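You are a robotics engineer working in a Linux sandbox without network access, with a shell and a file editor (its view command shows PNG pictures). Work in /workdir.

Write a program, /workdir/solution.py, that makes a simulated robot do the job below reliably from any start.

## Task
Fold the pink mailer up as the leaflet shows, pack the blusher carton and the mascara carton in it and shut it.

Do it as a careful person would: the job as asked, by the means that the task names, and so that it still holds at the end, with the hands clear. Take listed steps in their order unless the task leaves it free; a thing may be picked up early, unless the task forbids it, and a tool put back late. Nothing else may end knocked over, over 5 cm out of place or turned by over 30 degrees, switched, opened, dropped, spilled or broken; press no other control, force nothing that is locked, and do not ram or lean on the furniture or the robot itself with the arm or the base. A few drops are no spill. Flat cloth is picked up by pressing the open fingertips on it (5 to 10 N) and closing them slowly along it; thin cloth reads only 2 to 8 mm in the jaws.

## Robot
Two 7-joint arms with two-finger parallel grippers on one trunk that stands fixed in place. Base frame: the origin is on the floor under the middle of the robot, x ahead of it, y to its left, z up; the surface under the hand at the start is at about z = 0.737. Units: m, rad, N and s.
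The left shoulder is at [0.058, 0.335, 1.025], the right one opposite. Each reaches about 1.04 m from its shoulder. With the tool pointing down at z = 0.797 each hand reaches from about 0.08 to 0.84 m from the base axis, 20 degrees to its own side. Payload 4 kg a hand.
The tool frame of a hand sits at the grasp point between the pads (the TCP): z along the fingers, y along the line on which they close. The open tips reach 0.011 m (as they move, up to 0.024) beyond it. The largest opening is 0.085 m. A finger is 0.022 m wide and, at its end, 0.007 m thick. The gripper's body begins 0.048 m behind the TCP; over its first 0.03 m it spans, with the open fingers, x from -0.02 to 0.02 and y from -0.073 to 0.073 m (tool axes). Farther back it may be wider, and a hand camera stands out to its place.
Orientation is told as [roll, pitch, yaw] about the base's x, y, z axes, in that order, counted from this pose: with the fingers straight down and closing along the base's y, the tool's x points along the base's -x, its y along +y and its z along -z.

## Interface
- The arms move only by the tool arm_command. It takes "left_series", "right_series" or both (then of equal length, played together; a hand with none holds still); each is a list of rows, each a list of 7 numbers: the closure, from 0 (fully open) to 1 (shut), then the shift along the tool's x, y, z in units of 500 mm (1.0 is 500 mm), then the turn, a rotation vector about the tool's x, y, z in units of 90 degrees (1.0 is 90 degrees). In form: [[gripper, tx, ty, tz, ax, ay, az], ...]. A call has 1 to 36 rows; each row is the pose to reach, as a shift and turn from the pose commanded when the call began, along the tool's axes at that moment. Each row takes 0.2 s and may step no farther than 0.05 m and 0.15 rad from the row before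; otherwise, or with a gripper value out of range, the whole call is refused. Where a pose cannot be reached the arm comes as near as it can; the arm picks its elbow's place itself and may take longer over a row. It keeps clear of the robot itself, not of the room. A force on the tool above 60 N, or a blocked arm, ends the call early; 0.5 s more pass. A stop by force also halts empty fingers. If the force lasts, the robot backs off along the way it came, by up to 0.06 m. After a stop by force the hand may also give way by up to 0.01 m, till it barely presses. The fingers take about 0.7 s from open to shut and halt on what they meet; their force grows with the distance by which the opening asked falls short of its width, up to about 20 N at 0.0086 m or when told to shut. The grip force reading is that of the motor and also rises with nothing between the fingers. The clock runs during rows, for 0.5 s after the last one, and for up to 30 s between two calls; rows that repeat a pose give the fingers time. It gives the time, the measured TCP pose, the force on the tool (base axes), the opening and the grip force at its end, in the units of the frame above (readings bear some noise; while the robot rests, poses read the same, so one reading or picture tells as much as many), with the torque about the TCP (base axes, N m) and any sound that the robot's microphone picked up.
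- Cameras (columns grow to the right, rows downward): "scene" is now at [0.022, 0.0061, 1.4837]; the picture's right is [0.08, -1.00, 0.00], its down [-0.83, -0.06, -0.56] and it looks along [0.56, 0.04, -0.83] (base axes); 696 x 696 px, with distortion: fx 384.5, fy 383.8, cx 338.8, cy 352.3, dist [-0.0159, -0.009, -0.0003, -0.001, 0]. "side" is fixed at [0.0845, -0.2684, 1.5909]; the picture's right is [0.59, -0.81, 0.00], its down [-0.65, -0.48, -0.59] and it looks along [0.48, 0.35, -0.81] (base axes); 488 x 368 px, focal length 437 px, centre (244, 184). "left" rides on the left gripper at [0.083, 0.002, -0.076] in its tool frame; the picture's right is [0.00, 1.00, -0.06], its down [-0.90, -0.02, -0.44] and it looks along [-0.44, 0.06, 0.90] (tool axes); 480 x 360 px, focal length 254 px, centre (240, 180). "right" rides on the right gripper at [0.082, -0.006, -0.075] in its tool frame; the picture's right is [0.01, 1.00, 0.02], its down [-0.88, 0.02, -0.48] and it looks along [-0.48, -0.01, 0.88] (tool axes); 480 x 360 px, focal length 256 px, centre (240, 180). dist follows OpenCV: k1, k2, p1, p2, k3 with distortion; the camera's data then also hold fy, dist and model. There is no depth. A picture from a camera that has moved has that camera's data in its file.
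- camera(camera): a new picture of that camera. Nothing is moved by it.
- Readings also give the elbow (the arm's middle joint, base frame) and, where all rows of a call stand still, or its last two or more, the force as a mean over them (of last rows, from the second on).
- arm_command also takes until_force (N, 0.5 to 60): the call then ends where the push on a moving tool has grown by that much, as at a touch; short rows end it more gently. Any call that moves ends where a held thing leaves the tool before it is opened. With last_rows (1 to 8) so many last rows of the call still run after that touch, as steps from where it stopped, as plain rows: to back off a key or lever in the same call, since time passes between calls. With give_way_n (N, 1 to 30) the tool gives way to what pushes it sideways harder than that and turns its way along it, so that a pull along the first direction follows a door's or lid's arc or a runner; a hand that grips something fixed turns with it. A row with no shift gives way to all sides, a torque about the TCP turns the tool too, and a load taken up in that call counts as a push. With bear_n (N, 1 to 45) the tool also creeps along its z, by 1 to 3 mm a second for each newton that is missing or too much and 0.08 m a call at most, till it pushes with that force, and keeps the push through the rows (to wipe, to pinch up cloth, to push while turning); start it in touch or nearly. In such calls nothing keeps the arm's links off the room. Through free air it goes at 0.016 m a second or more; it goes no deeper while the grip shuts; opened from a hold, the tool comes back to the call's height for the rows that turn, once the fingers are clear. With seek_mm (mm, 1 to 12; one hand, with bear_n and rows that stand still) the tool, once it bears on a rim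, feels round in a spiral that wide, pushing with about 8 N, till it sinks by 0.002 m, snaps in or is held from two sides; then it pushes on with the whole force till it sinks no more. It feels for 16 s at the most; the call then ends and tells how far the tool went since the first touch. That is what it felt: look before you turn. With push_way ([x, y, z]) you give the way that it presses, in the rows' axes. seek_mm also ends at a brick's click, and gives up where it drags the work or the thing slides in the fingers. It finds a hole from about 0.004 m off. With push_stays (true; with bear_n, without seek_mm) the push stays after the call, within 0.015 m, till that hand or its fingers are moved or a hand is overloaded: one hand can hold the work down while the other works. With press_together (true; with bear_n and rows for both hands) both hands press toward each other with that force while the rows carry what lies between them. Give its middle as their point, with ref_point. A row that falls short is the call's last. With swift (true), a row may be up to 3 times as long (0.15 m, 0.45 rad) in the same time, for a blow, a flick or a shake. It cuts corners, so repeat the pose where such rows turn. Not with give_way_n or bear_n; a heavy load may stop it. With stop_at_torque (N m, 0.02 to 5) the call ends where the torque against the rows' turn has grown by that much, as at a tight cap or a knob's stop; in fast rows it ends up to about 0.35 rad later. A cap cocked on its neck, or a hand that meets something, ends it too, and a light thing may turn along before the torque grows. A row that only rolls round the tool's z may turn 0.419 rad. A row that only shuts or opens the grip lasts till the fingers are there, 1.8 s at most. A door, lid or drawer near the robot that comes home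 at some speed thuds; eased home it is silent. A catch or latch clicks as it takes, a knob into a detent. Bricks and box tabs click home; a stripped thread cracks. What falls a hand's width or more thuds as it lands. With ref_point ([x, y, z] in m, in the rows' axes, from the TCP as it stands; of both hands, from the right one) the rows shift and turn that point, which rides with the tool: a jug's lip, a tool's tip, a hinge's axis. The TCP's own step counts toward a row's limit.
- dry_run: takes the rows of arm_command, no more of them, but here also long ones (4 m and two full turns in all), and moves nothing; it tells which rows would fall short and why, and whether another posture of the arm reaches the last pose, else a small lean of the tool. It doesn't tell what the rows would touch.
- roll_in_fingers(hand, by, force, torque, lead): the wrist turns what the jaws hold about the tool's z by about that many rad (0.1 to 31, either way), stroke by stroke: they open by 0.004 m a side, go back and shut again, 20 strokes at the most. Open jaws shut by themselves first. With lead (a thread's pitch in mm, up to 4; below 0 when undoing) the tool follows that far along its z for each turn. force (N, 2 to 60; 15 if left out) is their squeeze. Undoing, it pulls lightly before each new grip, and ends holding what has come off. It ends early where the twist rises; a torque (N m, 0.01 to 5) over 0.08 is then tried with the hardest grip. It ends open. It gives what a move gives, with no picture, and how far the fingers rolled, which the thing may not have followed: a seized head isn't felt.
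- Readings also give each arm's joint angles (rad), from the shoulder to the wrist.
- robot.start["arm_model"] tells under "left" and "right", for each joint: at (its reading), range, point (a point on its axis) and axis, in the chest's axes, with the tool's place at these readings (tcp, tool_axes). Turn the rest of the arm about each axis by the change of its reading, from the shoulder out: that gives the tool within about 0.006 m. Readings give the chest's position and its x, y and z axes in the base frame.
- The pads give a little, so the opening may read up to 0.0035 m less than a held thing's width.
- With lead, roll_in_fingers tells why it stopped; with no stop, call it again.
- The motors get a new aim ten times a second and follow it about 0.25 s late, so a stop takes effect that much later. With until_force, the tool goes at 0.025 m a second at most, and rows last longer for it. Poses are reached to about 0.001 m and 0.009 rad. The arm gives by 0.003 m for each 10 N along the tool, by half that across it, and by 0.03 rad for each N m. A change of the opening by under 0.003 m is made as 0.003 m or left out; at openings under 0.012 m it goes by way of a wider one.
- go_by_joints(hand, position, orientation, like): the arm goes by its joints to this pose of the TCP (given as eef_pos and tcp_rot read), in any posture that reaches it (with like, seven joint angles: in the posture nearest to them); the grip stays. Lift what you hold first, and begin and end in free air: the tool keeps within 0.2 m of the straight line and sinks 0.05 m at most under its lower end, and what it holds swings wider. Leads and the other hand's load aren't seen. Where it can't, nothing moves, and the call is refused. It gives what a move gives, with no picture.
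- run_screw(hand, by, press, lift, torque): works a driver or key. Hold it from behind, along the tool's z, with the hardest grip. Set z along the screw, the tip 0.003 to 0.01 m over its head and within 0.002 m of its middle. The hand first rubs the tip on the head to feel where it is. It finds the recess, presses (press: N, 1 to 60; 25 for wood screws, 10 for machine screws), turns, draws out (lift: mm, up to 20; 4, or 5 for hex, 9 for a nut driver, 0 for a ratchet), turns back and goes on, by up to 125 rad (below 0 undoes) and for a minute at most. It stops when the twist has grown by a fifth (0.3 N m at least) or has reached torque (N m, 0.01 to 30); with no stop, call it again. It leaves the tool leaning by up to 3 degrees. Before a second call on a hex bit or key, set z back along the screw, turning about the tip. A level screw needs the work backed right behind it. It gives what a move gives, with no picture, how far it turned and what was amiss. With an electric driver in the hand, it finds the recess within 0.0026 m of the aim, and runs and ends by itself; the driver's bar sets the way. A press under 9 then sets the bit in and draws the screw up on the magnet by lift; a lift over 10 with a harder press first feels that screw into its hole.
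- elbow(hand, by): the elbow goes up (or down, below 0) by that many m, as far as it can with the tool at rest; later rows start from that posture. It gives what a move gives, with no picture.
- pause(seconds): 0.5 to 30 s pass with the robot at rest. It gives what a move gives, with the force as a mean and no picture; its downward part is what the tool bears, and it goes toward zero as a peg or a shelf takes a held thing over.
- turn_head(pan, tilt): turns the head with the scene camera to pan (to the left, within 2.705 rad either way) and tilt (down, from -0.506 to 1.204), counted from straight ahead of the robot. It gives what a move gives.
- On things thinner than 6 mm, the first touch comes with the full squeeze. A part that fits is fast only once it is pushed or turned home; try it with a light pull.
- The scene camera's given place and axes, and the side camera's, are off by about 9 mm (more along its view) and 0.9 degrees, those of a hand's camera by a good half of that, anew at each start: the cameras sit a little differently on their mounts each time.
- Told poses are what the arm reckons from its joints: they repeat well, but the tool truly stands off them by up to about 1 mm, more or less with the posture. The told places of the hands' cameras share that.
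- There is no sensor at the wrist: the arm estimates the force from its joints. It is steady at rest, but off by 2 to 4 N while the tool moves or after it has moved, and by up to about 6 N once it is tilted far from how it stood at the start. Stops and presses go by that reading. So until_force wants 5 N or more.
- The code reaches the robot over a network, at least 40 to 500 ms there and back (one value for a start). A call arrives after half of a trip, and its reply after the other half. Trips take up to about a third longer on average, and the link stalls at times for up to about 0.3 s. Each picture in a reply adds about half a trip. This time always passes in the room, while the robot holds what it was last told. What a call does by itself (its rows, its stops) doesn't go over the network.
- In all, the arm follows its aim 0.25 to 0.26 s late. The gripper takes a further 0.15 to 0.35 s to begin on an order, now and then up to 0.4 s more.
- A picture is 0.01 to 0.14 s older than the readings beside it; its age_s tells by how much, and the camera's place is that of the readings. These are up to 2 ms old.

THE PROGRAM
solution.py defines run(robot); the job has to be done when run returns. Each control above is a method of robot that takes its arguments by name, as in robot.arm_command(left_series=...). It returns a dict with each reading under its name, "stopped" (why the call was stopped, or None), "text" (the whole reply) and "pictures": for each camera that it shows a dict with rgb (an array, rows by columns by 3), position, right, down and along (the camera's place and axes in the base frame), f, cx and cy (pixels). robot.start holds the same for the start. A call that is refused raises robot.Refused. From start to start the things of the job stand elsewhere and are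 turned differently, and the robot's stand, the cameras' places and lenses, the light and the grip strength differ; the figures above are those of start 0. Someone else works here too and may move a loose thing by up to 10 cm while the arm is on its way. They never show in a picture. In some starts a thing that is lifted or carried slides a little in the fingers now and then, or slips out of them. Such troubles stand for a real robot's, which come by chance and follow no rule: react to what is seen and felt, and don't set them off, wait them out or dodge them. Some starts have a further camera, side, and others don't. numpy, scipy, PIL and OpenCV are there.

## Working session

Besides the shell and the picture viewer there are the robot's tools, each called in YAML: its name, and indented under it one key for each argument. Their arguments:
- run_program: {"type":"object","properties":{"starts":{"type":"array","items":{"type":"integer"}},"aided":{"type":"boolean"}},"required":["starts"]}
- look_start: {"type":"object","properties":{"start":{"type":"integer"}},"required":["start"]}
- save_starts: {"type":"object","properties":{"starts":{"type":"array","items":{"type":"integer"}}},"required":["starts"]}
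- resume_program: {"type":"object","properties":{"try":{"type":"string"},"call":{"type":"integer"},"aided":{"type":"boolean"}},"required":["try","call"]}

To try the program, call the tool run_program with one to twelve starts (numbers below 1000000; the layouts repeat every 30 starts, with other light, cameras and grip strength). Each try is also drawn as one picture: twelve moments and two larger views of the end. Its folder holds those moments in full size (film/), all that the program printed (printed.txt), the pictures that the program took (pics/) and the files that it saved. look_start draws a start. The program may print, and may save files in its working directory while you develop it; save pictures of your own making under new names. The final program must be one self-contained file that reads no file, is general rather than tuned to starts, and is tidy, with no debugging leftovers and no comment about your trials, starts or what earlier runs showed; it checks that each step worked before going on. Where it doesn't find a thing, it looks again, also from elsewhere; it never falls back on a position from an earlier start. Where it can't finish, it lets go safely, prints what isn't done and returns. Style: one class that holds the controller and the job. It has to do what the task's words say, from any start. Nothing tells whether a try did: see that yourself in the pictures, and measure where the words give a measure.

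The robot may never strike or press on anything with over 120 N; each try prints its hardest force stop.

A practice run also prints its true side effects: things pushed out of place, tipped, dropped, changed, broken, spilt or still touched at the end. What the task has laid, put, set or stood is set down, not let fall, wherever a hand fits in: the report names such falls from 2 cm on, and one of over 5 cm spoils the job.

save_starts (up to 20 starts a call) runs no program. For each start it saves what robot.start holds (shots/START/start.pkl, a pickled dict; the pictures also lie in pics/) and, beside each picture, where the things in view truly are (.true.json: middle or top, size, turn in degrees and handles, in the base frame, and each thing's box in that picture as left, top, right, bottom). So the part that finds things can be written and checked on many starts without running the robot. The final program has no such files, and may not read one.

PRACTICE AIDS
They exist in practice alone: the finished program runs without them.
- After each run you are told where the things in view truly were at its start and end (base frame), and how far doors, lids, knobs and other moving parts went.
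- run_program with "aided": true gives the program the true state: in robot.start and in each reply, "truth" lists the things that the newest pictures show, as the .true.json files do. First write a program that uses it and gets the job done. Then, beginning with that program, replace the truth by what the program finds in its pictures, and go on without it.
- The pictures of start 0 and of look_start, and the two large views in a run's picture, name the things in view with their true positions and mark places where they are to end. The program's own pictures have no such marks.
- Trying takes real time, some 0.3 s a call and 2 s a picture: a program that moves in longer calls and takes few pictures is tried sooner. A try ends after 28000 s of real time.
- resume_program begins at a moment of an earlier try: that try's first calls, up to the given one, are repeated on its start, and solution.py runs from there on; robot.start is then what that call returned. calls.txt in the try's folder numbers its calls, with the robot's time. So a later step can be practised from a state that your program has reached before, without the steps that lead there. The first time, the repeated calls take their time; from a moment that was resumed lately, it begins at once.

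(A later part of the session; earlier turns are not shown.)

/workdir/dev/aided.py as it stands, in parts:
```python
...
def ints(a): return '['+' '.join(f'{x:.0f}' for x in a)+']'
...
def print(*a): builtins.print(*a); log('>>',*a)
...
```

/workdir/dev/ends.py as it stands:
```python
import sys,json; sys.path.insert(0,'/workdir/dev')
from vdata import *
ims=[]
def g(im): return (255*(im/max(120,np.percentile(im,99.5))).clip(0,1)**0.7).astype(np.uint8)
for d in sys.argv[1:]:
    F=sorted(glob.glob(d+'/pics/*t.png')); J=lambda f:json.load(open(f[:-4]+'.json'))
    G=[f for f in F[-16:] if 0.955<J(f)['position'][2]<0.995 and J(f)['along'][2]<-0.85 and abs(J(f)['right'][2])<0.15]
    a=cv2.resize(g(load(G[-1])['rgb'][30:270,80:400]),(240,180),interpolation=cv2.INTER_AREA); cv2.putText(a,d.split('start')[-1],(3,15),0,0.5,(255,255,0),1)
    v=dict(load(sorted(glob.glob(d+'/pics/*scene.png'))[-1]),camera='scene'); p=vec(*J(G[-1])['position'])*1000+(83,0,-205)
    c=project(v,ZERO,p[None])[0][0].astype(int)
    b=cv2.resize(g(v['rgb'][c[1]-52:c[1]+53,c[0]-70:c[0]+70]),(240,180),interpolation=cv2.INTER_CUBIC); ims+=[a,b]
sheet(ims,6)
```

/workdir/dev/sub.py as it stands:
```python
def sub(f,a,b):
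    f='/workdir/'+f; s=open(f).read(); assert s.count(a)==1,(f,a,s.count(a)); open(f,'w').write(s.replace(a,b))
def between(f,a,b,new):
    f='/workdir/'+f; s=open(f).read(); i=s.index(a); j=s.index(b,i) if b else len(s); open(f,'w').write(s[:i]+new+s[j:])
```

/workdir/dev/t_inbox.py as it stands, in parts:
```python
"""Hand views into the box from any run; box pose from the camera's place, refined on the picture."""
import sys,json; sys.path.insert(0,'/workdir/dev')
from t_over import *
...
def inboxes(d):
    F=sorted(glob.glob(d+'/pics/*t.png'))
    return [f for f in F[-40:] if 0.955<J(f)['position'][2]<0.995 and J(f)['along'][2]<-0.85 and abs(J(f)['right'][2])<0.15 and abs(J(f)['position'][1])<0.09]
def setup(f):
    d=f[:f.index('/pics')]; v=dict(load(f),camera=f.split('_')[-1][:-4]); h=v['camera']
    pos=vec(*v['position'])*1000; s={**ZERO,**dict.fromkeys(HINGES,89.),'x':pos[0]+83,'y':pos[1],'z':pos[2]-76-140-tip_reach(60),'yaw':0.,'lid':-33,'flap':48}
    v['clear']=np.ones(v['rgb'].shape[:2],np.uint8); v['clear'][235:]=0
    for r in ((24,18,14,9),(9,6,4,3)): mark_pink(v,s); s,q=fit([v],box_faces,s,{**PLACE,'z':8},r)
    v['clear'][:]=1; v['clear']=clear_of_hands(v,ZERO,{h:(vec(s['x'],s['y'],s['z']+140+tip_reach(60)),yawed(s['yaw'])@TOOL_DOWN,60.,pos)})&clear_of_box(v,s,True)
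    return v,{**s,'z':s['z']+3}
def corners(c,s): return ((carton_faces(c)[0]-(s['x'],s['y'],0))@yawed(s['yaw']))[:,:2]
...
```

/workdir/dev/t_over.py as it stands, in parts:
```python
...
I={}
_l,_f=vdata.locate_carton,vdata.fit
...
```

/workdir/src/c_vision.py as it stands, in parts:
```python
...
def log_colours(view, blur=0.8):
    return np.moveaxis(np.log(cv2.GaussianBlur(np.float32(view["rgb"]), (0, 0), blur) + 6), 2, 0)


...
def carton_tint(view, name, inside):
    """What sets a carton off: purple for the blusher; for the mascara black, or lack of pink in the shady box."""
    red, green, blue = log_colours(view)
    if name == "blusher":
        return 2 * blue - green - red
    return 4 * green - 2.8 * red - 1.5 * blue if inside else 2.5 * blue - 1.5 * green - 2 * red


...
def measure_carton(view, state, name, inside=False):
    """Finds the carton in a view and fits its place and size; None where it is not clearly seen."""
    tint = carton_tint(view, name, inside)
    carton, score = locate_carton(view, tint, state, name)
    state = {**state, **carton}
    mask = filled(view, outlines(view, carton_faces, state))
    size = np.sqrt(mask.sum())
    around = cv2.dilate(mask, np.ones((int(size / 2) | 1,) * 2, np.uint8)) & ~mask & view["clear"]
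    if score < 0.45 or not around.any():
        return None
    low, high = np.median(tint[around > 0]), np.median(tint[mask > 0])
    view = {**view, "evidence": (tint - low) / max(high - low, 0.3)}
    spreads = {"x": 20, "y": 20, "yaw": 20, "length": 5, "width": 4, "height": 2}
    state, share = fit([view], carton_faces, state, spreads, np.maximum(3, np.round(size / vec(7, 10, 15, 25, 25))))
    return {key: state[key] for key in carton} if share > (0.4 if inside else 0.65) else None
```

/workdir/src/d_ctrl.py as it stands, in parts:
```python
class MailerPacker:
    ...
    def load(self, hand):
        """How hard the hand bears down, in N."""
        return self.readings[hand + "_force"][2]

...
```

View /workdir/v/a.png

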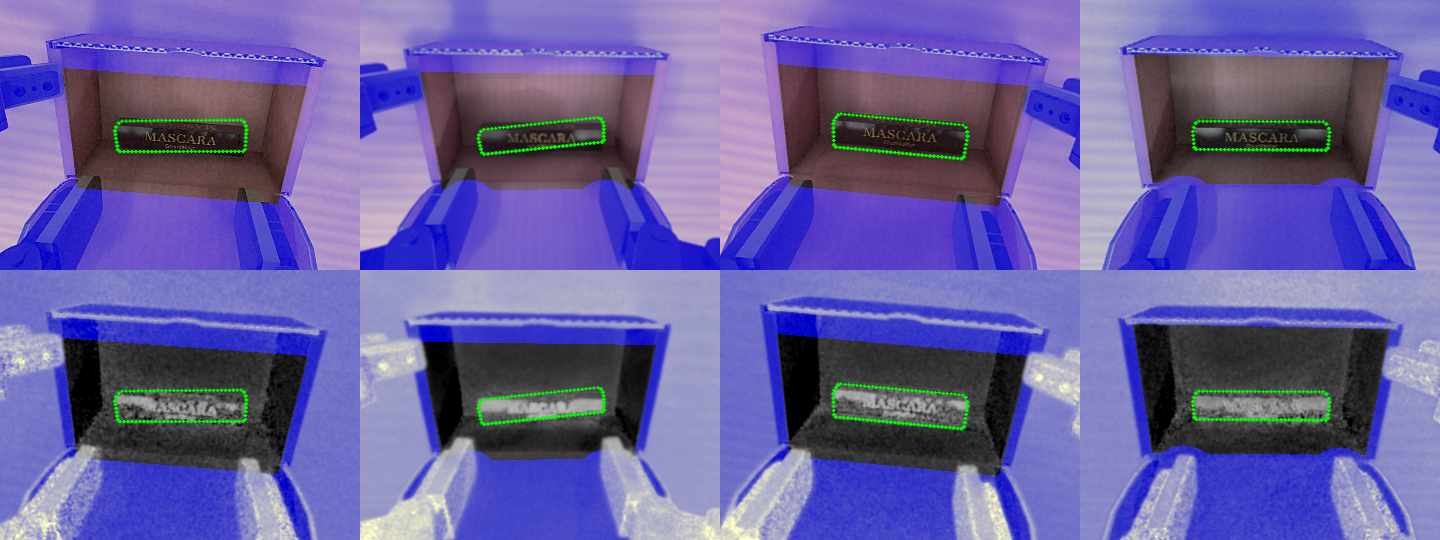

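```bash
cd /workdir; cat > /tmp/t3.py <<'E'
import sys; sys.path.insert(0,'/workdir/dev')
from t_inbox import *
F=[f for d in sorted(glob.glob('/workdir/runs/04[01689]_*')+glob.glob('/workdir/runs/051_*')+glob.glob('/workdir/runs/03[68]_*')) for f in inboxes(d)]
W=eval(sys.argv[1])
def job(f):
    v,s=setup(f); o=[]
    for w in W:
        vdata.carton_tint=lambda view,n,i:np.tensordot(w,log_colours(view),1)
        c,sc=_l(v,vdata.carton_tint(v,0,0),s,'mascara'); vdata.locate_carton=lambda *a:(c,1); measure_carton(v,s,'mascara',True)
        C=corners(I['st'],s); o.append((sc,I['q'],*C.mean(0),(I['st']['yaw']-s['yaw'])%180-90))
    return o
from t_over import _l
with Pool(2) as p: O=np.array(p.map(job,F))
pickle.dump((F,O),open('/tmp/inbox.pkl','wb'))
pos=(O[:,:,0].max(1)>0.4)&(abs(O[:,:,4]).min(1)<15); print(len(F),pos.sum(),[f.split('runs/')[1].replace('/pics','').replace('start','')[:-4] for f,p in zip(F,pos) if not p])
for i,w in enumerate(W):
    P,N=O[pos,i],O[~pos,i]
    print(w,'pos s',ints(100*np.sort(P[:,0])[:6]),'q',ints(100*np.sort(P[:,1])[:6]),'yaw',ints(np.sort(abs(P[:,4]))[-6:]),'| neg s',ints(100*np.sort(N[:,0])[-5:]),'q',ints(100*np.sort(N[:,1])[-3:]))
E
time python /tmp/t3.py "[(-2.8,4,-1.5),(-3,4,-1.5),(-3.3,4,-1.4),(-3.6,4,-1.4),(-4,4,-0.7),(-4.4,4,-0.3),(-2.4,4,-2.3),(-4,4,-1.4)]"
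```

```text
181 175 ['048_20/306_right', '048_27/323_right', '048_27/335_right', '048_27/347_right', '048_27/359_right', '048_27/371_right']
(-2.8, 4, -1.5) pos s [17 18 19 44 45 45] q [34 37 39 43 45 46] yaw [6 7 7 7 8 8] | neg s [8 8 8 9 10] q [51 57 58]
(-3, 4, -1.5) pos s [22 23 25 46 52 53] q [20 23 37 39 39 39] yaw [5 6 7 8 57 74] | neg s [11 11 12 12 13] q [51 51 53]
(-3.3, 4, -1.4) pos s [27 28 28 51 59 60] q [14 21 25 32 37 38] yaw [5 5 5 42 58 77] | neg s [17 17 17 17 17] q [50 52 53]
(-3.6, 4, -1.4) pos s [33 36 38 65 67 70] q [21 31 35 37 38 39] yaw [6 9 10 56 68 90] | neg s [24 24 24 24 25] q [49 51 51]
(-4, 4, -0.7) pos s [26 27 29 64 68 70] q [11 20 25 42 43 45] yaw [5 6 6 38 57 75] | neg s [14 15 15 15 20] q [54 54 60]
(-4.4, 4, -0.3) pos s [26 26 29 72 74 75] q [10 12 31 35 43 45] yaw [5 6 6 10 42 46] | neg s [14 15 16 16 21] q [50 54 56]
(-2.4, 4, -2.3) pos s [27 28 31 50 50 52] q [20 25 28 28 31 32] yaw [13 14 15 68 69 89] | neg s [19 19 20 20 20] q [49 51 51]
(-4, 4, -1.4) pos s [43 45 49 70 71 73] q [18 22 23 27 29 30] yaw [10 13 15 69 83 89] | neg s [34 34 34 35 35] q [42 42 49]
real	2m31.542s
user	4m32.720s
sys	0m9.521s
```

```bash
cd /workdir; python - <<'E'
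import pickle,numpy as np
F,O=pickle.load(open('/tmp/inbox.pkl','rb'))
for i in (5,):
    for f,o,o0 in zip(F,O[:,i],O[:,0]):
        if 0.22<o[0]<0.73 or o[0]>0.3 and (o[1]<0.52 or abs(o[4])>5.5): print(f.split('runs/')[1].replace('/pics',''),np.round(o,2).tolist(),np.round(o0,2).tolist())
for i in (0,4,5):
    P=O[(O[:,5,0]>0.5)&(O[:,5,2]>15),i]; print(i,len(P),np.percentile(P[:,2],[0,5,50,95,100]).round(1).tolist(),np.percentile(P[:,1],[0,5,50]).round(2).tolist(),P[:,4].std().round(2))
E
```

```text
038_start5/290_left.png [0.29, 0.12, 42.94, -61.45, 42.22] [0.19, 0.72, 88.53, 41.99, 8.34]
038_start8/334_right.png [0.93, 0.61, 23.6, -3.3, -5.89] [0.73, 0.52, 24.65, -3.1, -5.27]
040_start6/315_left.png [0.97, 0.45, 19.0, 2.16, 0.29] [0.7, 0.77, 14.63, 2.45, -0.13]
040_start6/339_right.png [0.8, 0.46, 22.46, 1.42, 0.78] [0.72, 0.94, 16.86, 1.33, -0.31]
041_start11/315_left.png [1.01, 0.5, 33.52, -0.49, 0.08] [0.74, 0.6, 27.84, -0.04, 5.62]
041_start11/337_right.png [0.75, 0.51, 32.08, 2.3, 5.09] [0.66, 0.34, 30.91, 2.59, 5.31]
041_start19/316_left.png [0.93, 0.43, 36.69, 0.25, -0.43] [0.66, 0.66, 27.24, 0.34, -1.37]
046_start46/309_left.png [0.26, 0.31, 88.78, -58.14, -9.55] [0.17, 0.73, 96.12, -40.0, -1.0]
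046_start60/321_left.png [0.96, 0.5, 35.83, -0.51, 5.69] [0.59, 0.58, 34.28, -0.97, 3.27]
048_start21/346_left.png [0.88, 0.51, 40.16, -3.77, 0.94] [0.65, 0.37, 35.76, -4.04, -0.35]
048_start22/319_left.png [0.84, 0.5, 37.04, -2.93, 4.05] [0.52, 0.7, 34.54, -2.89, 0.99]
048_start23/300_left.png [0.26, 0.1, 51.42, -67.0, 45.87] [0.18, 0.66, 90.69, -44.38, -6.73]
048_start25/324_left.png [0.92, 0.51, 38.92, -1.9, -0.24] [0.58, 0.52, 34.56, -1.32, -0.04]
049_start26/326_left.png [0.76, 0.48, 38.67, -0.54, -0.59] [0.53, 0.57, 35.75, -1.27, 3.54]
051_start116/331_left.png [0.83, 0.5, 29.21, -1.04, -0.09] [0.51, 0.53, 22.3, -0.83, 0.27]
051_start121/357_right.png [0.72, 0.54, 25.61, 1.54, 0.25] [0.45, 0.46, 25.47, 2.37, -0.47]
051_start122/332_left.png [0.74, 0.35, 26.41, -0.94, 1.98] [0.49, 0.55, 22.1, 1.03, 1.34]
051_start125/356_right.png [0.96, 0.49, 38.83, 0.46, 0.71] [0.64, 0.45, 40.19, 0.39, -1.26]
0 119 [14.6, 21.0, 30.4, 39.4, 40.6] [0.34, 0.46, 0.69] 2.1
4 119 [20.2, 22.1, 32.3, 39.5, 44.2] [0.42, 0.46, 0.73] 1.46
5 119 [19.0, 22.0, 32.3, 39.8, 44.2] [0.35, 0.5, 0.74] 1.52
```

```bash
cd /workdir; python - <<'E'
import sys; sys.path.insert(0,'dev')
from sub import *
sub('src/c_vision.py',"return 4 * green - 2.8 * red - 1.5 * blue if inside","return 4 * (green - red) - 0.7 * blue if inside")
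sub('src/c_vision.py',"(0.4 if inside else 0.65)","(0.3 if inside else 0.65)")
E
sh mk.sh; python dev/smoke.py 2 | tail -2; awk 'length>120' solution.py | wc -l; cp solution.py /tmp/final_v3.py
```

```text
1264 solution.py
The mailer is folded, packed and shut.
robot time 640
0
```

run_program:
  starts: [129,130,131,132,133,134,135,136,137,138,139,140]

```text
start 129: the program ran to its end; ended at 722 s after 338 calls; force stops 0; side effects: none; picture: runs/052_start129/film.png
truly, at the start (base frame, m): pink mailer middle [0.461, 0.049, 0.746], turned -84.0 degrees; blusher carton middle [0.636, -0.319, 0.753], turned -85.0 degrees; pink mailer inside top [0.465, 0.05, 0.748], turned -84.0 degrees; mascara carton middle [0.609, 0.329, 0.754], turned 21.0 degrees; pink mailer right inner wall middle [0.48, -0.138, 0.746], turned to -0.0 degrees (shut 90.0, open 0.0); pink mailer right wall top middle [0.477, -0.105, 0.746], turned to -0.0 degrees (shut 90.0, open 0.0); pink mailer right outer wall middle [0.473, -0.07, 0.746], turned to -0.0 degrees (shut 90.0, open 0.0); pink mailer right back ear middle [0.553, -0.049, 0.746], turned to 0.0 degrees (shut 90.0, open 0.0); pink mailer left inner wall middle [0.443, 0.237, 0.746], turned to -0.0 degrees (shut 90.0, open 0.0); pink mailer left back ear middle [0.532, 0.165, 0.746], turned to 0.0 degrees (shut 90.0, open 0.0); pink mailer left lid wing middle [0.615, 0.165, 0.746], turned to 0.0 degrees (shut 90.0, open 0.0); pink mailer right front ear middle [0.391, -0.066, 0.746], turned to -0.0 degrees (shut 90.0, open 0.0); pink mailer left wall top middle [0.446, 0.204, 0.746], turned to -0.0 degrees (shut 90.0, open 0.0); pink mailer right lid wing middle [0.635, -0.034, 0.746], turned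 to 0.0 degrees (shut 90.0, open 0.0); pink mailer left outer wall middle [0.449, 0.169, 0.746], turned to -0.0 degrees (shut 90.0, open 0.0); pink mailer back wall middle [0.544, 0.058, 0.746], turned to -0.0 degrees (shut 90.0, open 0.0)
truly, at the end (base frame, m): pink mailer middle [0.491, 0.041, 0.746], turned -88.0 degrees; blusher carton middle [0.485, 0.042, 0.756], turned -88.0 degrees; pink mailer inside top [0.495, 0.041, 0.748], turned -88.0 degrees; mascara carton middle [0.525, 0.044, 0.757], turned 92.0 degrees; pink mailer left wall top middle [0.488, 0.127, 0.809], turned to 92.3 degrees (shut 90.0, open 0.0); pink mailer right wall top middle [0.493, -0.044, 0.809], turned to 94.3 degrees (shut 90.0, open 0.0); pink mailer left outer wall middle [0.488, 0.13, 0.778], turned to 89.6 degrees (shut 90.0, open 0.0); pink mailer right outer wall middle [0.493, -0.047, 0.778], turned to 89.6 degrees (shut 90.0, open 0.0); pink mailer left lid wing middle [0.49, 0.118, 0.784], turned to 91.0 degrees (shut 90.0, open 0.0); pink mailer right lid wing middle [0.494, -0.035, 0.784], turned to 92.5 degrees (shut 90.0, open 0.0); pink mailer left inner wall middle [0.488, 0.123, 0.778], turned to 87.0 degrees (shut 90.0, open 0.0); pink mailer right inner wall middle [0.493, -0.04, 0.778], turned to 85.0 degrees (shut 90.0, open 0.0); pink mailer left back ear middle [0.517, 0.127, 0.776], turned to 89.5 degrees (shut 90.0, open 0.0); pink mailer right front ear middle [0.464, -0.045, 0.776], turned to 89.4 degrees (shut 90.0, open 0.0); pink mailer left front ear middle [0.459, 0.126, 0.776], turned to 89.4 degrees (shut 90.0, open 0.0); pink mailer right back ear middle [0.521, -0.043, 0.776], turned to 89.5 degrees (shut 90.0, open 0.0)
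truly, parts that move: pink mailer right inner wall turns from 90 (shut) to 0 (open) degrees: -0 at the start, -0 to 108.8 on the way, 85 at the end; pink mailer right wall top turns from 90 (shut) to 0 (open) degrees: -0 at the start, -0 to 99 on the way, 94.3 at the end; pink mailer right outer wall turns from 90 (shut) to 0 (open) degrees: -0 at the start, -0 to 90.5 on the way, 89.6 at the end; pink mailer right back ear turns from 90 (shut) to 0 (open) degrees: 0 at the start, -52.4 to 149.7 on the way, 89.5 at the end; pink mailer left inner wall turns from 90 (shut) to 0 (open) degrees: -0 at the start, -0 to 109.8 on the way, 87 at the end; pink mailer left back ear turns from 90 (shut) to 0 (open) degrees: 0 at the start, -52.4 to 145.2 on the way, 89.5 at the end; pink mailer left lid wing turns from 90 (shut) to 0 (open) degrees: 0 at the start, -2.5 to 157 on the way, 91 at the end; pink mailer right front ear turns from 90 (shut) to 0 (open) degrees: -0 at the start, -27.9 to 150.2 on the way, 89.4 at the end
The mailer is folded, packed and shut.

start 130: the program ran to its end; ended at 780 s after 378 calls; force stops 0; side effects: none; picture: runs/052_start130/film.png
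truly, at the start (base frame, m): pink mailer middle [0.396, 0.054, 0.737], turned -101.0 degrees; blusher carton middle [0.479, -0.329, 0.744], turned -115.0 degrees; pink mailer inside top [0.4, 0.053, 0.738], turned -101.0 degrees; mascara carton middle [0.555, 0.286, 0.744], turned -141.0 degrees; pink mailer left inner wall middle [0.432, 0.239, 0.737], turned to -0.0 degrees (shut 90.0, open 0.0); pink mailer left wall top middle [0.426, 0.206, 0.737], turned to -0.0 degrees (shut 90.0, open 0.0); pink mailer left back ear middle [0.497, 0.144, 0.737], turned to 0.0 degrees (shut 90.0, open 0.0); pink mailer left lid wing middle [0.577, 0.121, 0.737], turned to 0.0 degrees (shut 90.0, open 0.0); pink mailer left outer wall middle [0.419, 0.171, 0.737], turned to -0.0 degrees (shut 90.0, open 0.0); pink mailer right lid wing middle [0.539, -0.076, 0.737], turned to 0.0 degrees (shut 90.0, open 0.0); pink mailer right back ear middle [0.456, -0.067, 0.737], turned to 0.0 degrees (shut 90.0, open 0.0); pink mailer right inner wall middle [0.361, -0.132, 0.737], turned to -0.0 degrees (shut 90.0, open 0.0); pink mailer left front ear middle [0.337, 0.175, 0.737], turned to -0.0 degrees (shut 90.0, open 0.0); pink mailer right wall top middle [0.367, -0.099, 0.737], turned to -0.0 degrees (shut 90.0, open 0.0); pink mailer right outer wall middle [0.374, -0.064, 0.737], turned to -0.0 degrees (shut 90.0, open 0.0); pink mailer back wall middle [0.478, 0.038, 0.737], turned to -0.0 degrees (shut 90.0, open 0.0)
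truly, at the end (base frame, m): pink mailer middle [0.427, 0.041, 0.737], turned -87.0 degrees; blusher carton middle [0.419, 0.04, 0.747], turned -87.0 degrees; pink mailer inside top [0.431, 0.041, 0.738], turned -87.0 degrees; mascara carton middle [0.463, 0.041, 0.747], turned -87.0 degrees; pink mailer left wall top middle [0.422, 0.126, 0.8], turned to 92.4 degrees (shut 90.0, open 0.0); pink mailer right wall top middle [0.431, -0.044, 0.8], turned to 94.3 degrees (shut 90.0, open 0.0); pink mailer left outer wall middle [0.422, 0.129, 0.769], turned to 89.6 degrees (shut 90.0, open 0.0); pink mailer right outer wall middle [0.432, -0.048, 0.769], turned to 89.6 degrees (shut 90.0, open 0.0); pink mailer left lid wing middle [0.424, 0.116, 0.775], turned to 94.1 degrees (shut 90.0, open 0.0); pink mailer right lid wing middle [0.432, -0.036, 0.774], turned to 90.6 degrees (shut 90.0, open 0.0); pink mailer left inner wall middle [0.422, 0.122, 0.769], turned to 86.9 degrees (shut 90.0, open 0.0); pink mailer left back ear middle [0.45, 0.127, 0.766], turned to 89.5 degrees (shut 90.0, open 0.0); pink mailer right front ear middle [0.402, -0.046, 0.767], turned to 89.4 degrees (shut 90.0, open 0.0); pink mailer right inner wall middle [0.431, -0.041, 0.769], turned to 85.0 degrees (shut 90.0, open 0.0); pink mailer left front ear middle [0.393, 0.124, 0.767], turned to 89.4 degrees (shut 90.0, open 0.0); pink mailer right back ear middle [0.46, -0.043, 0.766], turned to 89.5 degrees (shut 90.0, open 0.0)
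truly, parts that move: pink mailer left inner wall turns from 90 (shut) to 0 (open) degrees: -0 at the start, -0 to 115.3 on the way, 86.9 at the end; pink mailer left wall top turns from 90 (shut) to 0 (open) degrees: -0 at the start, -0 to 98.8 on the way, 92.4 at the end; pink mailer left back ear turns from 90 (shut) to 0 (open) degrees: 0 at the start, -52.4 to 151.6 on the way, 89.5 at the end; pink mailer left lid wing turns from 90 (shut) to 0 (open) degrees: 0 at the start, -1.4 to 162.1 on the way, 94.1 at the end; pink mailer left outer wall turns from 90 (shut) to 0 (open) degrees: -0 at the start, -0 to 90.4 on the way, 89.6 at the end; pink mailer right lid wing turns from 90 (shut) to 0 (open) degrees: 0 at the start, 0 to 157 on the way, 90.6 at the end; pink mailer right back ear turns from 90 (shut) to 0 (open) degrees: 0 at the start, -52.4 to 150.3 on the way, 89.5 at the end; pink mailer right inner wall turns from 90 (shut) to 0 (open) degrees: -0 at the start, -0 to 110.4 on the way, 85 at the end
Setback: the fold did not take.
The mailer is folded, packed and shut.

start 131: the program ran to its end; ended at 720 s after 363 calls; force stops 0; side effects: none; picture: runs/052_start131/film.png
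truly, at the start (base frame, m): pink mailer middle [0.321, 0.032, 0.732], turned -93.0 degrees; blusher carton middle [0.475, -0.291, 0.739], turned -76.0 degrees; pink mailer inside top [0.325, 0.032, 0.734], turned -93.0 degrees; mascara carton middle [0.515, 0.34, 0.74], turned 5.0 degrees; pink mailer left lid wing middle [0.49, 0.124, 0.732], turned to 0.0 degrees (shut 90.0, open 0.0); pink mailer left back ear middle [0.408, 0.136, 0.732], turned to 0.0 degrees (shut 90.0, open 0.0); pink mailer left inner wall middle [0.33, 0.221, 0.732], turned to -0.0 degrees (shut 90.0, open 0.0); pink mailer right lid wing middle [0.48, -0.076, 0.732], turned to 0.0 degrees (shut 90.0, open 0.0); pink mailer left wall top middle [0.329, 0.187, 0.732], turned to -0.0 degrees (shut 90.0, open 0.0); mailer leaflet middle [0.758, -0.094, 0.863], turned -81.0 degrees; pink mailer right back ear middle [0.397, -0.079, 0.732], turned to 0.0 degrees (shut 90.0, open 0.0); pink mailer left outer wall middle [0.327, 0.152, 0.732], turned to -0.0 degrees (shut 90.0, open 0.0); micellar water bottle middle [0.63, -0.43, 0.799], turned 42.0 degrees; pink mailer right inner wall middle [0.312, -0.157, 0.732], turned to -0.0 degrees (shut 90.0, open 0.0); pink mailer right wall top middle [0.314, -0.123, 0.732], turned to -0.0 degrees (shut 90.0, open 0.0); pink mailer tuck flap middle [0.563, 0.02, 0.732], turned to -0.0 degrees (shut 90.0, open 0.0)
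truly, at the end (base frame, m): pink mailer middle [0.41, 0.037, 0.732], turned -88.0 degrees; blusher carton middle [0.402, 0.036, 0.742], turned -88.0 degrees; pink mailer inside top [0.414, 0.037, 0.734], turned -88.0 degrees; mascara carton middle [0.445, 0.036, 0.743], turned 92.0 degrees; pink mailer right wall top middle [0.412, -0.049, 0.795], turned to 94.3 degrees (shut 90.0, open 0.0); pink mailer left wall top middle [0.407, 0.122, 0.795], turned to 92.4 degrees (shut 90.0, open 0.0); pink mailer right outer wall middle [0.412, -0.052, 0.764], turned to 89.6 degrees (shut 90.0, open 0.0); pink mailer left outer wall middle [0.407, 0.125, 0.764], turned to 89.6 degrees (shut 90.0, open 0.0); pink mailer right lid wing middle [0.413, -0.04, 0.77], turned to 89.7 degrees (shut 90.0, open 0.0); pink mailer right inner wall middle [0.412, -0.045, 0.764], turned to 85.1 degrees (shut 90.0, open 0.0); pink mailer left lid wing middle [0.409, 0.112, 0.77], turned to 94.1 degrees (shut 90.0, open 0.0); pink mailer right front ear middle [0.383, -0.049, 0.762], turned to 89.4 degrees (shut 90.0, open 0.0); pink mailer left inner wall middle [0.407, 0.118, 0.764], turned to 87.0 degrees (shut 90.0, open 0.0); pink mailer right back ear middle [0.44, -0.048, 0.762], turned to 89.5 degrees (shut 90.0, open 0.0); pink mailer left back ear middle [0.435, 0.123, 0.762], turned to 89.5 degrees (shut 90.0, open 0.0); pink mailer left front ear middle [0.378, 0.121, 0.762], turned to 89.4 degrees (shut 90.0, open 0.0)
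truly, parts that move: pink mailer left lid wing turns from 90 (shut) to 0 (open) degrees: 0 at the start, -0.4 to 162.6 on the way, 94.1 at the end; pink mailer left back ear turns from 90 (shut) to 0 (open) degrees: 0 at the start, -54.9 to 150.1 on the way, 89.5 at the end; pink mailer left inner wall turns from 90 (shut) to 0 (open) degrees: -0 at the start, -0 to 108.1 on the way, 87 at the end; pink mailer right lid wing turns from 90 (shut) to 0 (open) degrees: 0 at the start, 0 to 155.2 on the way, 89.7 at the end; pink mailer left wall top turns from 90 (shut) to 0 (open) degrees: -0 at the start, -0 to 98.5 on the way, 92.4 at the end; pink mailer right back ear turns from 90 (shut) to 0 (open) degrees: 0 at the start, -54.9 to 149.2 on the way, 89.5 at the end; pink mailer left outer wall turns from 90 (shut) to 0 (open) degrees: -0 at the start, -0 to 90.4 on the way, 89.6 at the end; pink mailer right inner wall turns from 90 (shut) to 0 (open) degrees: -0 at the start, -0 to 110.2 on the way, 85.1 at the end
Setback: the carton slipped out of the fingers.
The mailer is folded, packed and shut.

start 132: the program ran to its end; ended at 665 s after 332 calls; force stops 0; side effects: none; picture: runs/052_start132/film.png
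truly, at the start (base frame, m): pink mailer middle [0.462, 0.017, 0.737], turned -70.0 degrees; blusher carton middle [0.612, -0.263, 0.745], turned -97.0 degrees; pink mailer inside top [0.466, 0.019, 0.739], turned -70.0 degrees; mascara carton middle [0.551, 0.308, 0.745], turned 167.0 degrees; pink mailer left lid wing middle [0.584, 0.167, 0.737], turned to 0.0 degrees (shut 90.0, open 0.0); pink mailer left back ear middle [0.503, 0.146, 0.737], turned to 0.0 degrees (shut 90.0, open 0.0); pink mailer left inner wall middle [0.399, 0.195, 0.737], turned to -0.0 degrees (shut 90.0, open 0.0); pink mailer left wall top middle [0.411, 0.163, 0.737], turned to -0.0 degrees (shut 90.0, open 0.0); pink mailer left outer wall middle [0.422, 0.13, 0.737], turned to -0.0 degrees (shut 90.0, open 0.0); pink mailer lid middle [0.617, 0.072, 0.737], turned to -0.0 degrees (shut 90.0, open 0.0); pink mailer tuck flap middle [0.691, 0.098, 0.737], turned to -0.0 degrees (shut 90.0, open 0.0); pink mailer back wall middle [0.541, 0.045, 0.737], turned to -0.0 degrees (shut 90.0, open 0.0); pink mailer right inner wall middle [0.526, -0.161, 0.737], turned to -0.0 degrees (shut 90.0, open 0.0); pink mailer right wall top middle [0.514, -0.129, 0.737], turned to -0.0 degrees (shut 90.0, open 0.0); pink mailer right front ear middle [0.422, -0.111, 0.737], turned to -0.0 degrees (shut 90.0, open 0.0); pink mailer right outer wall middle [0.503, -0.096, 0.737], turned to -0.0 degrees (shut 90.0, open 0.0)
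truly, at the end (base frame, m): pink mailer middle [0.488, 0.047, 0.737], turned -89.0 degrees; blusher carton middle [0.481, 0.047, 0.748], turned -89.0 degrees; pink mailer inside top [0.492, 0.047, 0.739], turned -89.0 degrees; mascara carton middle [0.524, 0.049, 0.748], turned -89.0 degrees; pink mailer right wall top middle [0.491, -0.039, 0.8], turned to 94.2 degrees (shut 90.0, open 0.0); pink mailer left wall top middle [0.486, 0.132, 0.8], turned to 93.0 degrees (shut 90.0, open 0.0); pink mailer right outer wall middle [0.491, -0.042, 0.769], turned to 89.6 degrees (shut 90.0, open 0.0); pink mailer left outer wall middle [0.486, 0.135, 0.769], turned to 89.6 degrees (shut 90.0, open 0.0); pink mailer right lid wing middle [0.492, -0.029, 0.775], turned to 93.1 degrees (shut 90.0, open 0.0); pink mailer left lid wing middle [0.488, 0.124, 0.775], turned to 89.0 degrees (shut 90.0, open 0.0); pink mailer right inner wall middle [0.49, -0.035, 0.769], turned to 85.1 degrees (shut 90.0, open 0.0); pink mailer right front ear middle [0.461, -0.039, 0.768], turned to 89.4 degrees (shut 90.0, open 0.0); pink mailer right back ear middle [0.519, -0.038, 0.767], turned to 89.5 degrees (shut 90.0, open 0.0); pink mailer left inner wall middle [0.487, 0.128, 0.769], turned to 86.4 degrees (shut 90.0, open 0.0); pink mailer left back ear middle [0.515, 0.132, 0.767], turned to 89.5 degrees (shut 90.0, open 0.0); pink mailer left front ear middle [0.457, 0.131, 0.768], turned to 89.4 degrees (shut 90.0, open 0.0)
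truly, parts that move: pink mailer left lid wing turns from 90 (shut) to 0 (open) degrees: 0 at the start, -2.9 to 153.8 on the way, 89 at the end; pink mailer left back ear turns from 90 (shut) to 0 (open) degrees: 0 at the start, -49.1 to 146.3 on the way, 89.5 at the end; pink mailer left inner wall turns from 90 (shut) to 0 (open) degrees: -0 at the start, -0 to 109.6 on the way, 86.4 at the end; pink mailer left wall top turns from 90 (shut) to 0 (open) degrees: -0 at the start, -0 to 97.9 on the way, 93 at the end; pink mailer left outer wall turns from 90 (shut) to 0 (open) degrees: -0 at the start, -0 to 90.4 on the way, 89.6 at the end; pink mailer lid turns from 90 (shut) to 0 (open) degrees: -0 at the start, -61.4 to 91.5 on the way, 91.5 at the end; pink mailer tuck flap turns from 90 (shut) to 0 (open) degrees: -0 at the start, -0.4 to 107 on the way, 88.1 at the end; pink mailer back wall turns from 90 (shut) to 0 (open) degrees: -0 at the start, -0 to 152.2 on the way, 89.9 at the end
The mailer is folded, packed and shut.

start 133: the program ran to its end; ended at 676 s after 333 calls; force stops 0; side effects: none; picture: runs/052_start133/film.png
truly, at the start (base frame, m): pink mailer middle [0.393, -0.061, 0.741], turned -108.0 degrees; blusher carton middle [0.636, -0.257, 0.748], turned -94.0 degrees; pink mailer inside top [0.397, -0.062, 0.742], turned -108.0 degrees; mascara carton middle [0.591, 0.303, 0.748], turned 84.0 degrees; pink mailer left inner wall middle [0.451, 0.119, 0.741], turned to -0.0 degrees (shut 90.0, open 0.0); pink mailer left wall top middle [0.441, 0.087, 0.741], turned to -0.0 degrees (shut 90.0, open 0.0); pink mailer right lid wing middle [0.518, -0.206, 0.741], turned to 0.0 degrees (shut 90.0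, open 0.0); pink mailer left back ear middle [0.504, 0.017, 0.741], turned to 0.0 degrees (shut 90.0, open 0.0); pink mailer left outer wall middle [0.43, 0.054, 0.741], turned to -0.0 degrees (shut 90.0, open 0.0); pink mailer right back ear middle [0.437, -0.188, 0.741], turned to 0.0 degrees (shut 90.0, open 0.0); pink mailer left lid wing middle [0.58, -0.016, 0.741], turned to 0.0 degrees (shut 90.0, open 0.0); pink mailer left front ear middle [0.348, 0.067, 0.741], turned to -0.0 degrees (shut 90.0, open 0.0); pink mailer lid middle [0.549, -0.111, 0.741], turned to -0.0 degrees (shut 90.0, open 0.0); pink mailer right wall top middle [0.345, -0.208, 0.741], turned to -0.0 degrees (shut 90.0, open 0.0); pink mailer tuck flap middle [0.623, -0.135, 0.741], turned to -0.0 degrees (shut 90.0, open 0.0); pink mailer right inner wall middle [0.335, -0.24, 0.741], turned to -0.0 degrees (shut 90.0, open 0.0)
truly, at the end (base frame, m): pink mailer middle [0.417, -0.035, 0.741], turned -92.0 degrees; blusher carton middle [0.405, -0.033, 0.751], turned -92.0 degrees; pink mailer inside top [0.421, -0.035, 0.742], turned -92.0 degrees; mascara carton middle [0.454, -0.037, 0.751], turned 88.0 degrees; pink mailer right wall top middle [0.414, -0.12, 0.804], turned to 94.4 degrees (shut 90.0, open 0.0); pink mailer left wall top middle [0.42, 0.05, 0.804], turned to 93.9 degrees (shut 90.0, open 0.0); pink mailer right outer wall middle [0.414, -0.123, 0.773], turned to 89.6 degrees (shut 90.0, open 0.0); pink mailer right lid wing middle [0.416, -0.11, 0.779], turned to 95.8 degrees (shut 90.0, open 0.0); pink mailer right inner wall middle [0.415, -0.116, 0.773], turned to 85.0 degrees (shut 90.0, open 0.0); pink mailer right back ear middle [0.443, -0.121, 0.771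], turned to 89.5 degrees (shut 90.0, open 0.0); pink mailer right front ear middle [0.385, -0.119, 0.771], turned to 89.4 degrees (shut 90.0, open 0.0); pink mailer left outer wall middle [0.421, 0.053, 0.773], turned to 89.6 degrees (shut 90.0, open 0.0); pink mailer left lid wing middle [0.422, 0.042, 0.779], turned to 90.4 degrees (shut 90.0, open 0.0); pink mailer left inner wall middle [0.42, 0.046, 0.773], turned to 85.4 degrees (shut 90.0, open 0.0); pink mailer left front ear middle [0.391, 0.051, 0.771], turned to 89.4 degrees (shut 90.0, open 0.0); pink mailer left back ear middle [0.449, 0.049, 0.771], turned to 89.5 degrees (shut 90.0, open 0.0)
truly, parts that move: pink mailer left inner wall turns from 90 (shut) to 0 (open) degrees: -0 at the start, -0 to 109.8 on the way, 85.4 at the end; pink mailer left wall top turns from 90 (shut) to 0 (open) degrees: -0 at the start, -0 to 97.8 on the way, 93.9 at the end; pink mailer right lid wing turns from 90 (shut) to 0 (open) degrees: 0 at the start, -2.1 to 165.3 on the way, 95.8 at the end; pink mailer left back ear turns from 90 (shut) to 0 (open) degrees: 0 at the start, -53 to 146.7 on the way, 89.5 at the end; pink mailer left outer wall turns from 90 (shut) to 0 (open) degrees: -0 at the start, -0 to 90.5 on the way, 89.6 at the end; pink mailer right back ear turns from 90 (shut) to 0 (open) degrees: 0 at the start, -53 to 150.6 on the way, 89.5 at the end; pink mailer left lid wing turns from 90 (shut) to 0 (open) degrees: 0 at the start, 0 to 156.4 on the way, 90.4 at the end; pink mailer left front ear turns from 90 (shut) to 0 (open) degrees: -0 at the start, -28.1 to 150.2 on the way, 89.4 at the end
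The mailer is folded, packed and shut.

start 134: the program ran to its end; ended at 708 s after 335 calls; force stops 0; side effects: none; picture: runs/052_start134/film.png
truly, at the start (base frame, m): pink mailer middle [0.435, -0.013, 0.745], turned -71.0 degrees; blusher carton middle [0.586, -0.261, 0.752], turned -117.0 degrees; pink mailer inside top [0.438, -0.012, 0.747], turned -71.0 degrees; mascara carton middle [0.591, 0.28, 0.753], turned -67.0 degrees; pink mailer right outer wall middle [0.474, -0.127, 0.745], turned to -0.0 degrees (shut 90.0, open 0.0); pink mailer left lid wing middle [0.557, 0.135, 0.745], turned to 0.0 degrees (shut 90.0, open 0.0); pink mailer right front ear middle [0.392, -0.141, 0.745], turned to -0.0 degrees (shut 90.0, open 0.0); pink mailer right wall top middle [0.485, -0.16, 0.745], turned to -0.0 degrees (shut 90.0, open 0.0); pink mailer left back ear middle [0.477, 0.115, 0.745], turned to 0.0 degrees (shut 90.0, open 0.0); pink mailer right inner wall middle [0.496, -0.192, 0.745], turned to -0.0 degrees (shut 90.0, open 0.0); pink mailer left inner wall middle [0.373, 0.165, 0.745], turned to -0.0 degrees (shut 90.0, open 0.0); pink mailer left wall top middle [0.384, 0.133, 0.745], turned to -0.0 degrees (shut 90.0, open 0.0); pink mailer right back ear middle [0.547, -0.088, 0.745], turned to 0.0 degrees (shut 90.0, open 0.0); pink mailer left outer wall middle [0.395, 0.1, 0.745], turned to -0.0 degrees (shut 90.0, open 0.0); pink mailer front wall middle [0.356, -0.04, 0.745], turned to 0.0 degrees (shut 90.0, open 0.0); pink mailer lid middle [0.59, 0.04, 0.745], turned to -0.0 degrees (shut 90.0, open 0.0)
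truly, at the end (base frame, m): pink mailer middle [0.466, 0.018, 0.745], turned -88.0 degrees; blusher carton middle [0.458, 0.018, 0.755], turned -88.0 degrees; pink mailer inside top [0.47, 0.018, 0.747], turned -88.0 degrees; pink mailer right wall top middle [0.469, -0.068, 0.808], turned to 94.4 degrees (shut 90.0, open 0.0); pink mailer left wall top middle [0.463, 0.103, 0.808], turned to 93.2 degrees (shut 90.0, open 0.0); pink mailer right outer wall middle [0.469, -0.071, 0.777], turned to 89.6 degrees (shut 90.0, open 0.0); pink mailer left outer wall middle [0.463, 0.106, 0.777], turned to 89.6 degrees (shut 90.0, open 0.0); pink mailer right lid wing middle [0.47, -0.058, 0.783], turned to 92.3 degrees (shut 90.0, open 0.0); pink mailer right inner wall middle [0.469, -0.064, 0.777], turned to 84.9 degrees (shut 90.0, open 0.0); pink mailer left lid wing middle [0.465, 0.094, 0.783], turned to 92.6 degrees (shut 90.0, open 0.0); pink mailer right front ear middle [0.439, -0.069, 0.775], turned to 89.4 degrees (shut 90.0, open 0.0); pink mailer left inner wall middle [0.463, 0.099, 0.777], turned to 86.2 degrees (shut 90.0, open 0.0); pink mailer right back ear middle [0.497, -0.067, 0.775], turned to 89.5 degrees (shut 90.0, open 0.0); pink mailer left back ear middle [0.491, 0.104, 0.775], turned to 89.5 degrees (shut 90.0, open 0.0); pink mailer left front ear middle [0.434, 0.102, 0.775], turned to 89.4 degrees (shut 90.0, open 0.0); pink mailer lid middle [0.466, 0.018, 0.806], turned to 91.5 degrees (shut 90.0, open 0.0)
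truly, parts that move: pink mailer right outer wall turns from 90 (shut) to 0 (open) degrees: -0 at the start, -0 to 90.5 on the way, 89.6 at the end; pink mailer left lid wing turns from 90 (shut) to 0 (open) degrees: 0 at the start, -4.6 to 159.6 on the way, 92.6 at the end; pink mailer right front ear turns from 90 (shut) to 0 (open) degrees: -0 at the start, -28 to 151.2 on the way, 89.4 at the end; pink mailer right wall top turns from 90 (shut) to 0 (open) degrees: -0 at the start, -0 to 99.4 on the way, 94.4 at the end; pink mailer left back ear turns from 90 (shut) to 0 (open) degrees: 0 at the start, -48.6 to 147.9 on the way, 89.5 at the end; pink mailer right inner wall turns from 90 (shut) to 0 (open) degrees: -0 at the start, -0 to 109.3 on the way, 84.9 at the end; pink mailer left inner wall turns from 90 (shut) to 0 (open) degrees: -0 at the start, -0 to 110.4 on the way, 86.2 at the end; pink mailer left wall top turns from 90 (shut) to 0 (open) degrees: -0 at the start, -0 to 98.1 on the way, 93.2 at the end
The mailer is folded, packed and shut.

start 135: the program ran to its end; ended at 725 s after 339 calls; force stops 0; side effects: none; picture: runs/052_start135/film.png
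truly, at the start (base frame, m): pink mailer middle [0.478, 0.052, 0.744], turned -65.0 degrees; blusher carton middle [0.664, -0.337, 0.752], turned -76.0 degrees; pink mailer inside top [0.482, 0.053, 0.746], turned -65.0 degrees; mascara carton middle [0.667, 0.31, 0.752], turned -106.0 degrees; pink mailer right inner wall middle [0.557, -0.12, 0.744], turned to -0.0 degrees (shut 90.0, open 0.0); pink mailer right wall top middle [0.543, -0.089, 0.744], turned to -0.0 degrees (shut 90.0, open 0.0); pink mailer right front ear middle [0.449, -0.08, 0.744], turned to -0.0 degrees (shut 90.0, open 0.0); pink mailer right outer wall middle [0.528, -0.057, 0.744], turned to -0.0 degrees (shut 90.0, open 0.0); pink mailer right back ear middle [0.597, -0.012, 0.744], turned to 0.0 degrees (shut 90.0, open 0.0); pink mailer left wall top middle [0.413, 0.192, 0.744], turned to -0.0 degrees (shut 90.0, open 0.0); pink mailer left outer wall middle [0.428, 0.161, 0.744], turned to -0.0 degrees (shut 90.0, open 0.0); pink mailer left inner wall middle [0.399, 0.223, 0.744], turned to -0.0 degrees (shut 90.0, open 0.0); pink mailer front wall middle [0.403, 0.017, 0.744], turned to 0.0 degrees (shut 90.0, open 0.0); pink mailer left back ear middle [0.507, 0.183, 0.744], turned to 0.0 degrees (shut 90.0, open 0.0); pink mailer left front ear middle [0.359, 0.115, 0.744], turned to -0.0 degrees (shut 90.0, open 0.0); pink mailer right lid wing middle [0.669, 0.029, 0.744], turned to 0.0 degrees (shut 90.0, open 0.0)
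truly, at the end (base frame, m): pink mailer middle [0.511, 0.05, 0.744], turned -87.0 degrees; blusher carton middle [0.506, 0.048, 0.755], turned -87.0 degrees; pink mailer inside top [0.515, 0.05, 0.746], turned -87.0 degrees; mascara carton middle [0.547, 0.05, 0.755], turned -87.0 degrees; pink mailer left wall top middle [0.507, 0.135, 0.807], turned to 92.3 degrees (shut 90.0, open 0.0); pink mailer right wall top middle [0.515, -0.035, 0.807], turned to 94.0 degrees (shut 90.0, open 0.0); pink mailer left outer wall middle [0.507, 0.138, 0.776], turned to 89.6 degrees (shut 90.0, open 0.0); pink mailer left lid wing middle [0.509, 0.126, 0.782], turned to 92.0 degrees (shut 90.0, open 0.0); pink mailer left inner wall middle [0.507, 0.131, 0.776], turned to 87.0 degrees (shut 90.0, open 0.0); pink mailer left back ear middle [0.535, 0.136, 0.774], turned to 89.5 degrees (shut 90.0, open 0.0); pink mailer left front ear middle [0.478, 0.134, 0.775], turned to 89.4 degrees (shut 90.0, open 0.0); pink mailer right outer wall middle [0.515, -0.039, 0.776], turned to 89.6 degrees (shut 90.0, open 0.0); pink mailer right lid wing middle [0.516, -0.026, 0.782], turned to 91.4 degrees (shut 90.0, open 0.0); pink mailer right inner wall middle [0.515, -0.031, 0.776], turned to 85.4 degrees (shut 90.0, open 0.0); pink mailer right front ear middle [0.485, -0.036, 0.775], turned to 89.4 degrees (shut 90.0, open 0.0); pink mailer right back ear middle [0.543, -0.034, 0.774], turned to 89.5 degrees (shut 90.0, open 0.0)
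truly, parts that move: pink mailer right inner wall turns from 90 (shut) to 0 (open) degrees: -0 at the start, -0 to 109 on the way, 85.4 at the end; pink mailer right wall top turns from 90 (shut) to 0 (open) degrees: -0 at the start, -0 to 98.7 on the way, 94 at the end; pink mailer right front ear turns from 90 (shut) to 0 (open) degrees: -0 at the start, -37.8 to 149 on the way, 89.4 at the end; pink mailer right outer wall turns from 90 (shut) to 0 (open) degrees: -0 at the start, -0 to 90.5 on the way, 89.6 at the end; pink mailer right back ear turns from 90 (shut) to 0 (open) degrees: 0 at the start, -50.3 to 149.5 on the way, 89.5 at the end; pink mailer left wall top turns from 90 (shut) to 0 (open) degrees: -0 at the start, -0 to 98.5 on the way, 92.3 at the end; pink mailer left outer wall turns from 90 (shut) to 0 (open) degrees: -0 at the start, -0 to 90.4 on the way, 89.6 at the end; pink mailer left inner wall turns from 90 (shut) to 0 (open) degrees: -0 at the start, -0 to 109.4 on the way, 87 at the end
The mailer is folded, packed and shut.

start 136: the program ran to its end; ended at 719 s after 349 calls; force stops 0; side effects: none; picture: runs/052_start136/film.png
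truly, at the start (base frame, m): pink mailer middle [0.38, 0.098, 0.735], turned -59.0 degrees; blusher carton middle [0.58, -0.208, 0.743], turned -86.0 degrees; pink mailer inside top [0.383, 0.1, 0.737], turned -59.0 degrees; mascara carton middle [0.554, 0.386, 0.743], turned -63.0 degrees; pink mailer right inner wall middle [0.478, -0.064, 0.735], turned to -0.0 degrees (shut 90.0, open 0.0); pink mailer right wall top middle [0.46, -0.035, 0.735], turned to -0.0 degrees (shut 90.0, open 0.0); pink mailer left lid wing middle [0.469, 0.268, 0.735], turned to 0.0 degrees (shut 90.0, open 0.0); pink mailer right outer wall middle [0.442, -0.005, 0.735], turned to -0.0 degrees (shut 90.0, open 0.0); pink mailer right front ear middle [0.366, -0.037, 0.735], turned to -0.0 degrees (shut 90.0, open 0.0); pink mailer tuck flap middle [0.587, 0.223, 0.735], turned to -0.0 degrees (shut 90.0, open 0.0); pink mailer right back ear middle [0.505, 0.048, 0.735], turned to 0.0 degrees (shut 90.0, open 0.0); pink mailer lid middle [0.521, 0.183, 0.735], turned to -0.0 degrees (shut 90.0, open 0.0); pink mailer left back ear middle [0.394, 0.232, 0.735], turned to 0.0 degrees (shut 90.0, open 0.0); pink mailer front wall middle [0.309, 0.055, 0.735], turned to 0.0 degrees (shut 90.0, open 0.0); pink mailer right lid wing middle [0.572, 0.097, 0.735], turned to 0.0 degrees (shut 90.0, open 0.0); pink mailer back wall middle [0.451, 0.141, 0.735], turned to -0.0 degrees (shut 90.0, open 0.0)
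truly, at the end (base frame, m): pink mailer middle [0.412, 0.045, 0.735], turned -89.0 degrees; blusher carton middle [0.405, 0.044, 0.746], turned -89.0 degrees; pink mailer inside top [0.416, 0.045, 0.737], turned -89.0 degrees; mascara carton middle [0.447, 0.044, 0.746], turned -89.0 degrees; pink mailer left wall top middle [0.411, 0.13, 0.798], turned to 92.4 degrees (shut 90.0, open 0.0); pink mailer right wall top middle [0.414, -0.04, 0.798], turned to 94.1 degrees (shut 90.0, open 0.0); pink mailer left outer wall middle [0.411, 0.133, 0.767], turned to 89.6 degrees (shut 90.0, open 0.0); pink mailer left lid wing middle [0.412, 0.12, 0.773], turned to 93.6 degrees (shut 90.0, open 0.0); pink mailer left inner wall middle [0.411, 0.126, 0.767], turned to 86.9 degrees (shut 90.0, open 0.0); pink mailer left back ear middle [0.439, 0.13, 0.765], turned to 89.5 degrees (shut 90.0, open 0.0); pink mailer left front ear middle [0.381, 0.129, 0.766], turned to 89.4 degrees (shut 90.0, open 0.0); pink mailer right outer wall middle [0.414, -0.044, 0.767], turned to 89.6 degrees (shut 90.0, open 0.0); pink mailer right lid wing middle [0.415, -0.031, 0.773], turned to 91.8 degrees (shut 90.0, open 0.0); pink mailer right inner wall middle [0.414, -0.037, 0.767], turned to 85.3 degrees (shut 90.0, open 0.0); pink mailer right front ear middle [0.385, -0.041, 0.766], turned to 89.4 degrees (shut 90.0, open 0.0); pink mailer right back ear middle [0.442, -0.04, 0.765], turned to 89.5 degrees (shut 90.0, open 0.0)
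truly, parts that move: pink mailer right inner wall turns from 90 (shut) to 0 (open) degrees: -0 at the start, -0 to 109.9 on the way, 85.3 at the end; pink mailer right wall top turns from 90 (shut) to 0 (open) degrees: -0 at the start, -0 to 98.7 on the way, 94.1 at the end; pink mailer left lid wing turns from 90 (shut) to 0 (open) degrees: 0 at the start, -2.4 to 161.5 on the way, 93.6 at the end; pink mailer right outer wall turns from 90 (shut) to 0 (open) degrees: -0 at the start, -0 to 90.5 on the way, 89.6 at the end; pink mailer right front ear turns from 90 (shut) to 0 (open) degrees: -0 at the start, -27.9 to 152.3 on the way, 89.4 at the end; pink mailer tuck flap turns from 90 (shut) to 0 (open) degrees: -0 at the start, -0 to 112.4 on the way, 88.1 at the end; pink mailer right back ear turns from 90 (shut) to 0 (open) degrees: 0 at the start, -56.2 to 150.1 on the way, 89.5 at the end; pink mailer lid turns from 90 (shut) to 0 (open) degrees: -0 at the start, -63.5 to 91.5 on the way, 91.5 at the end
Setback: the mascara is no longer where it was seen.
The mailer is folded, packed and shut.

start 137: the program ran to its end; ended at 863 s after 350 calls; force stops 0; side effects: none; picture: runs/052_start137/film.png
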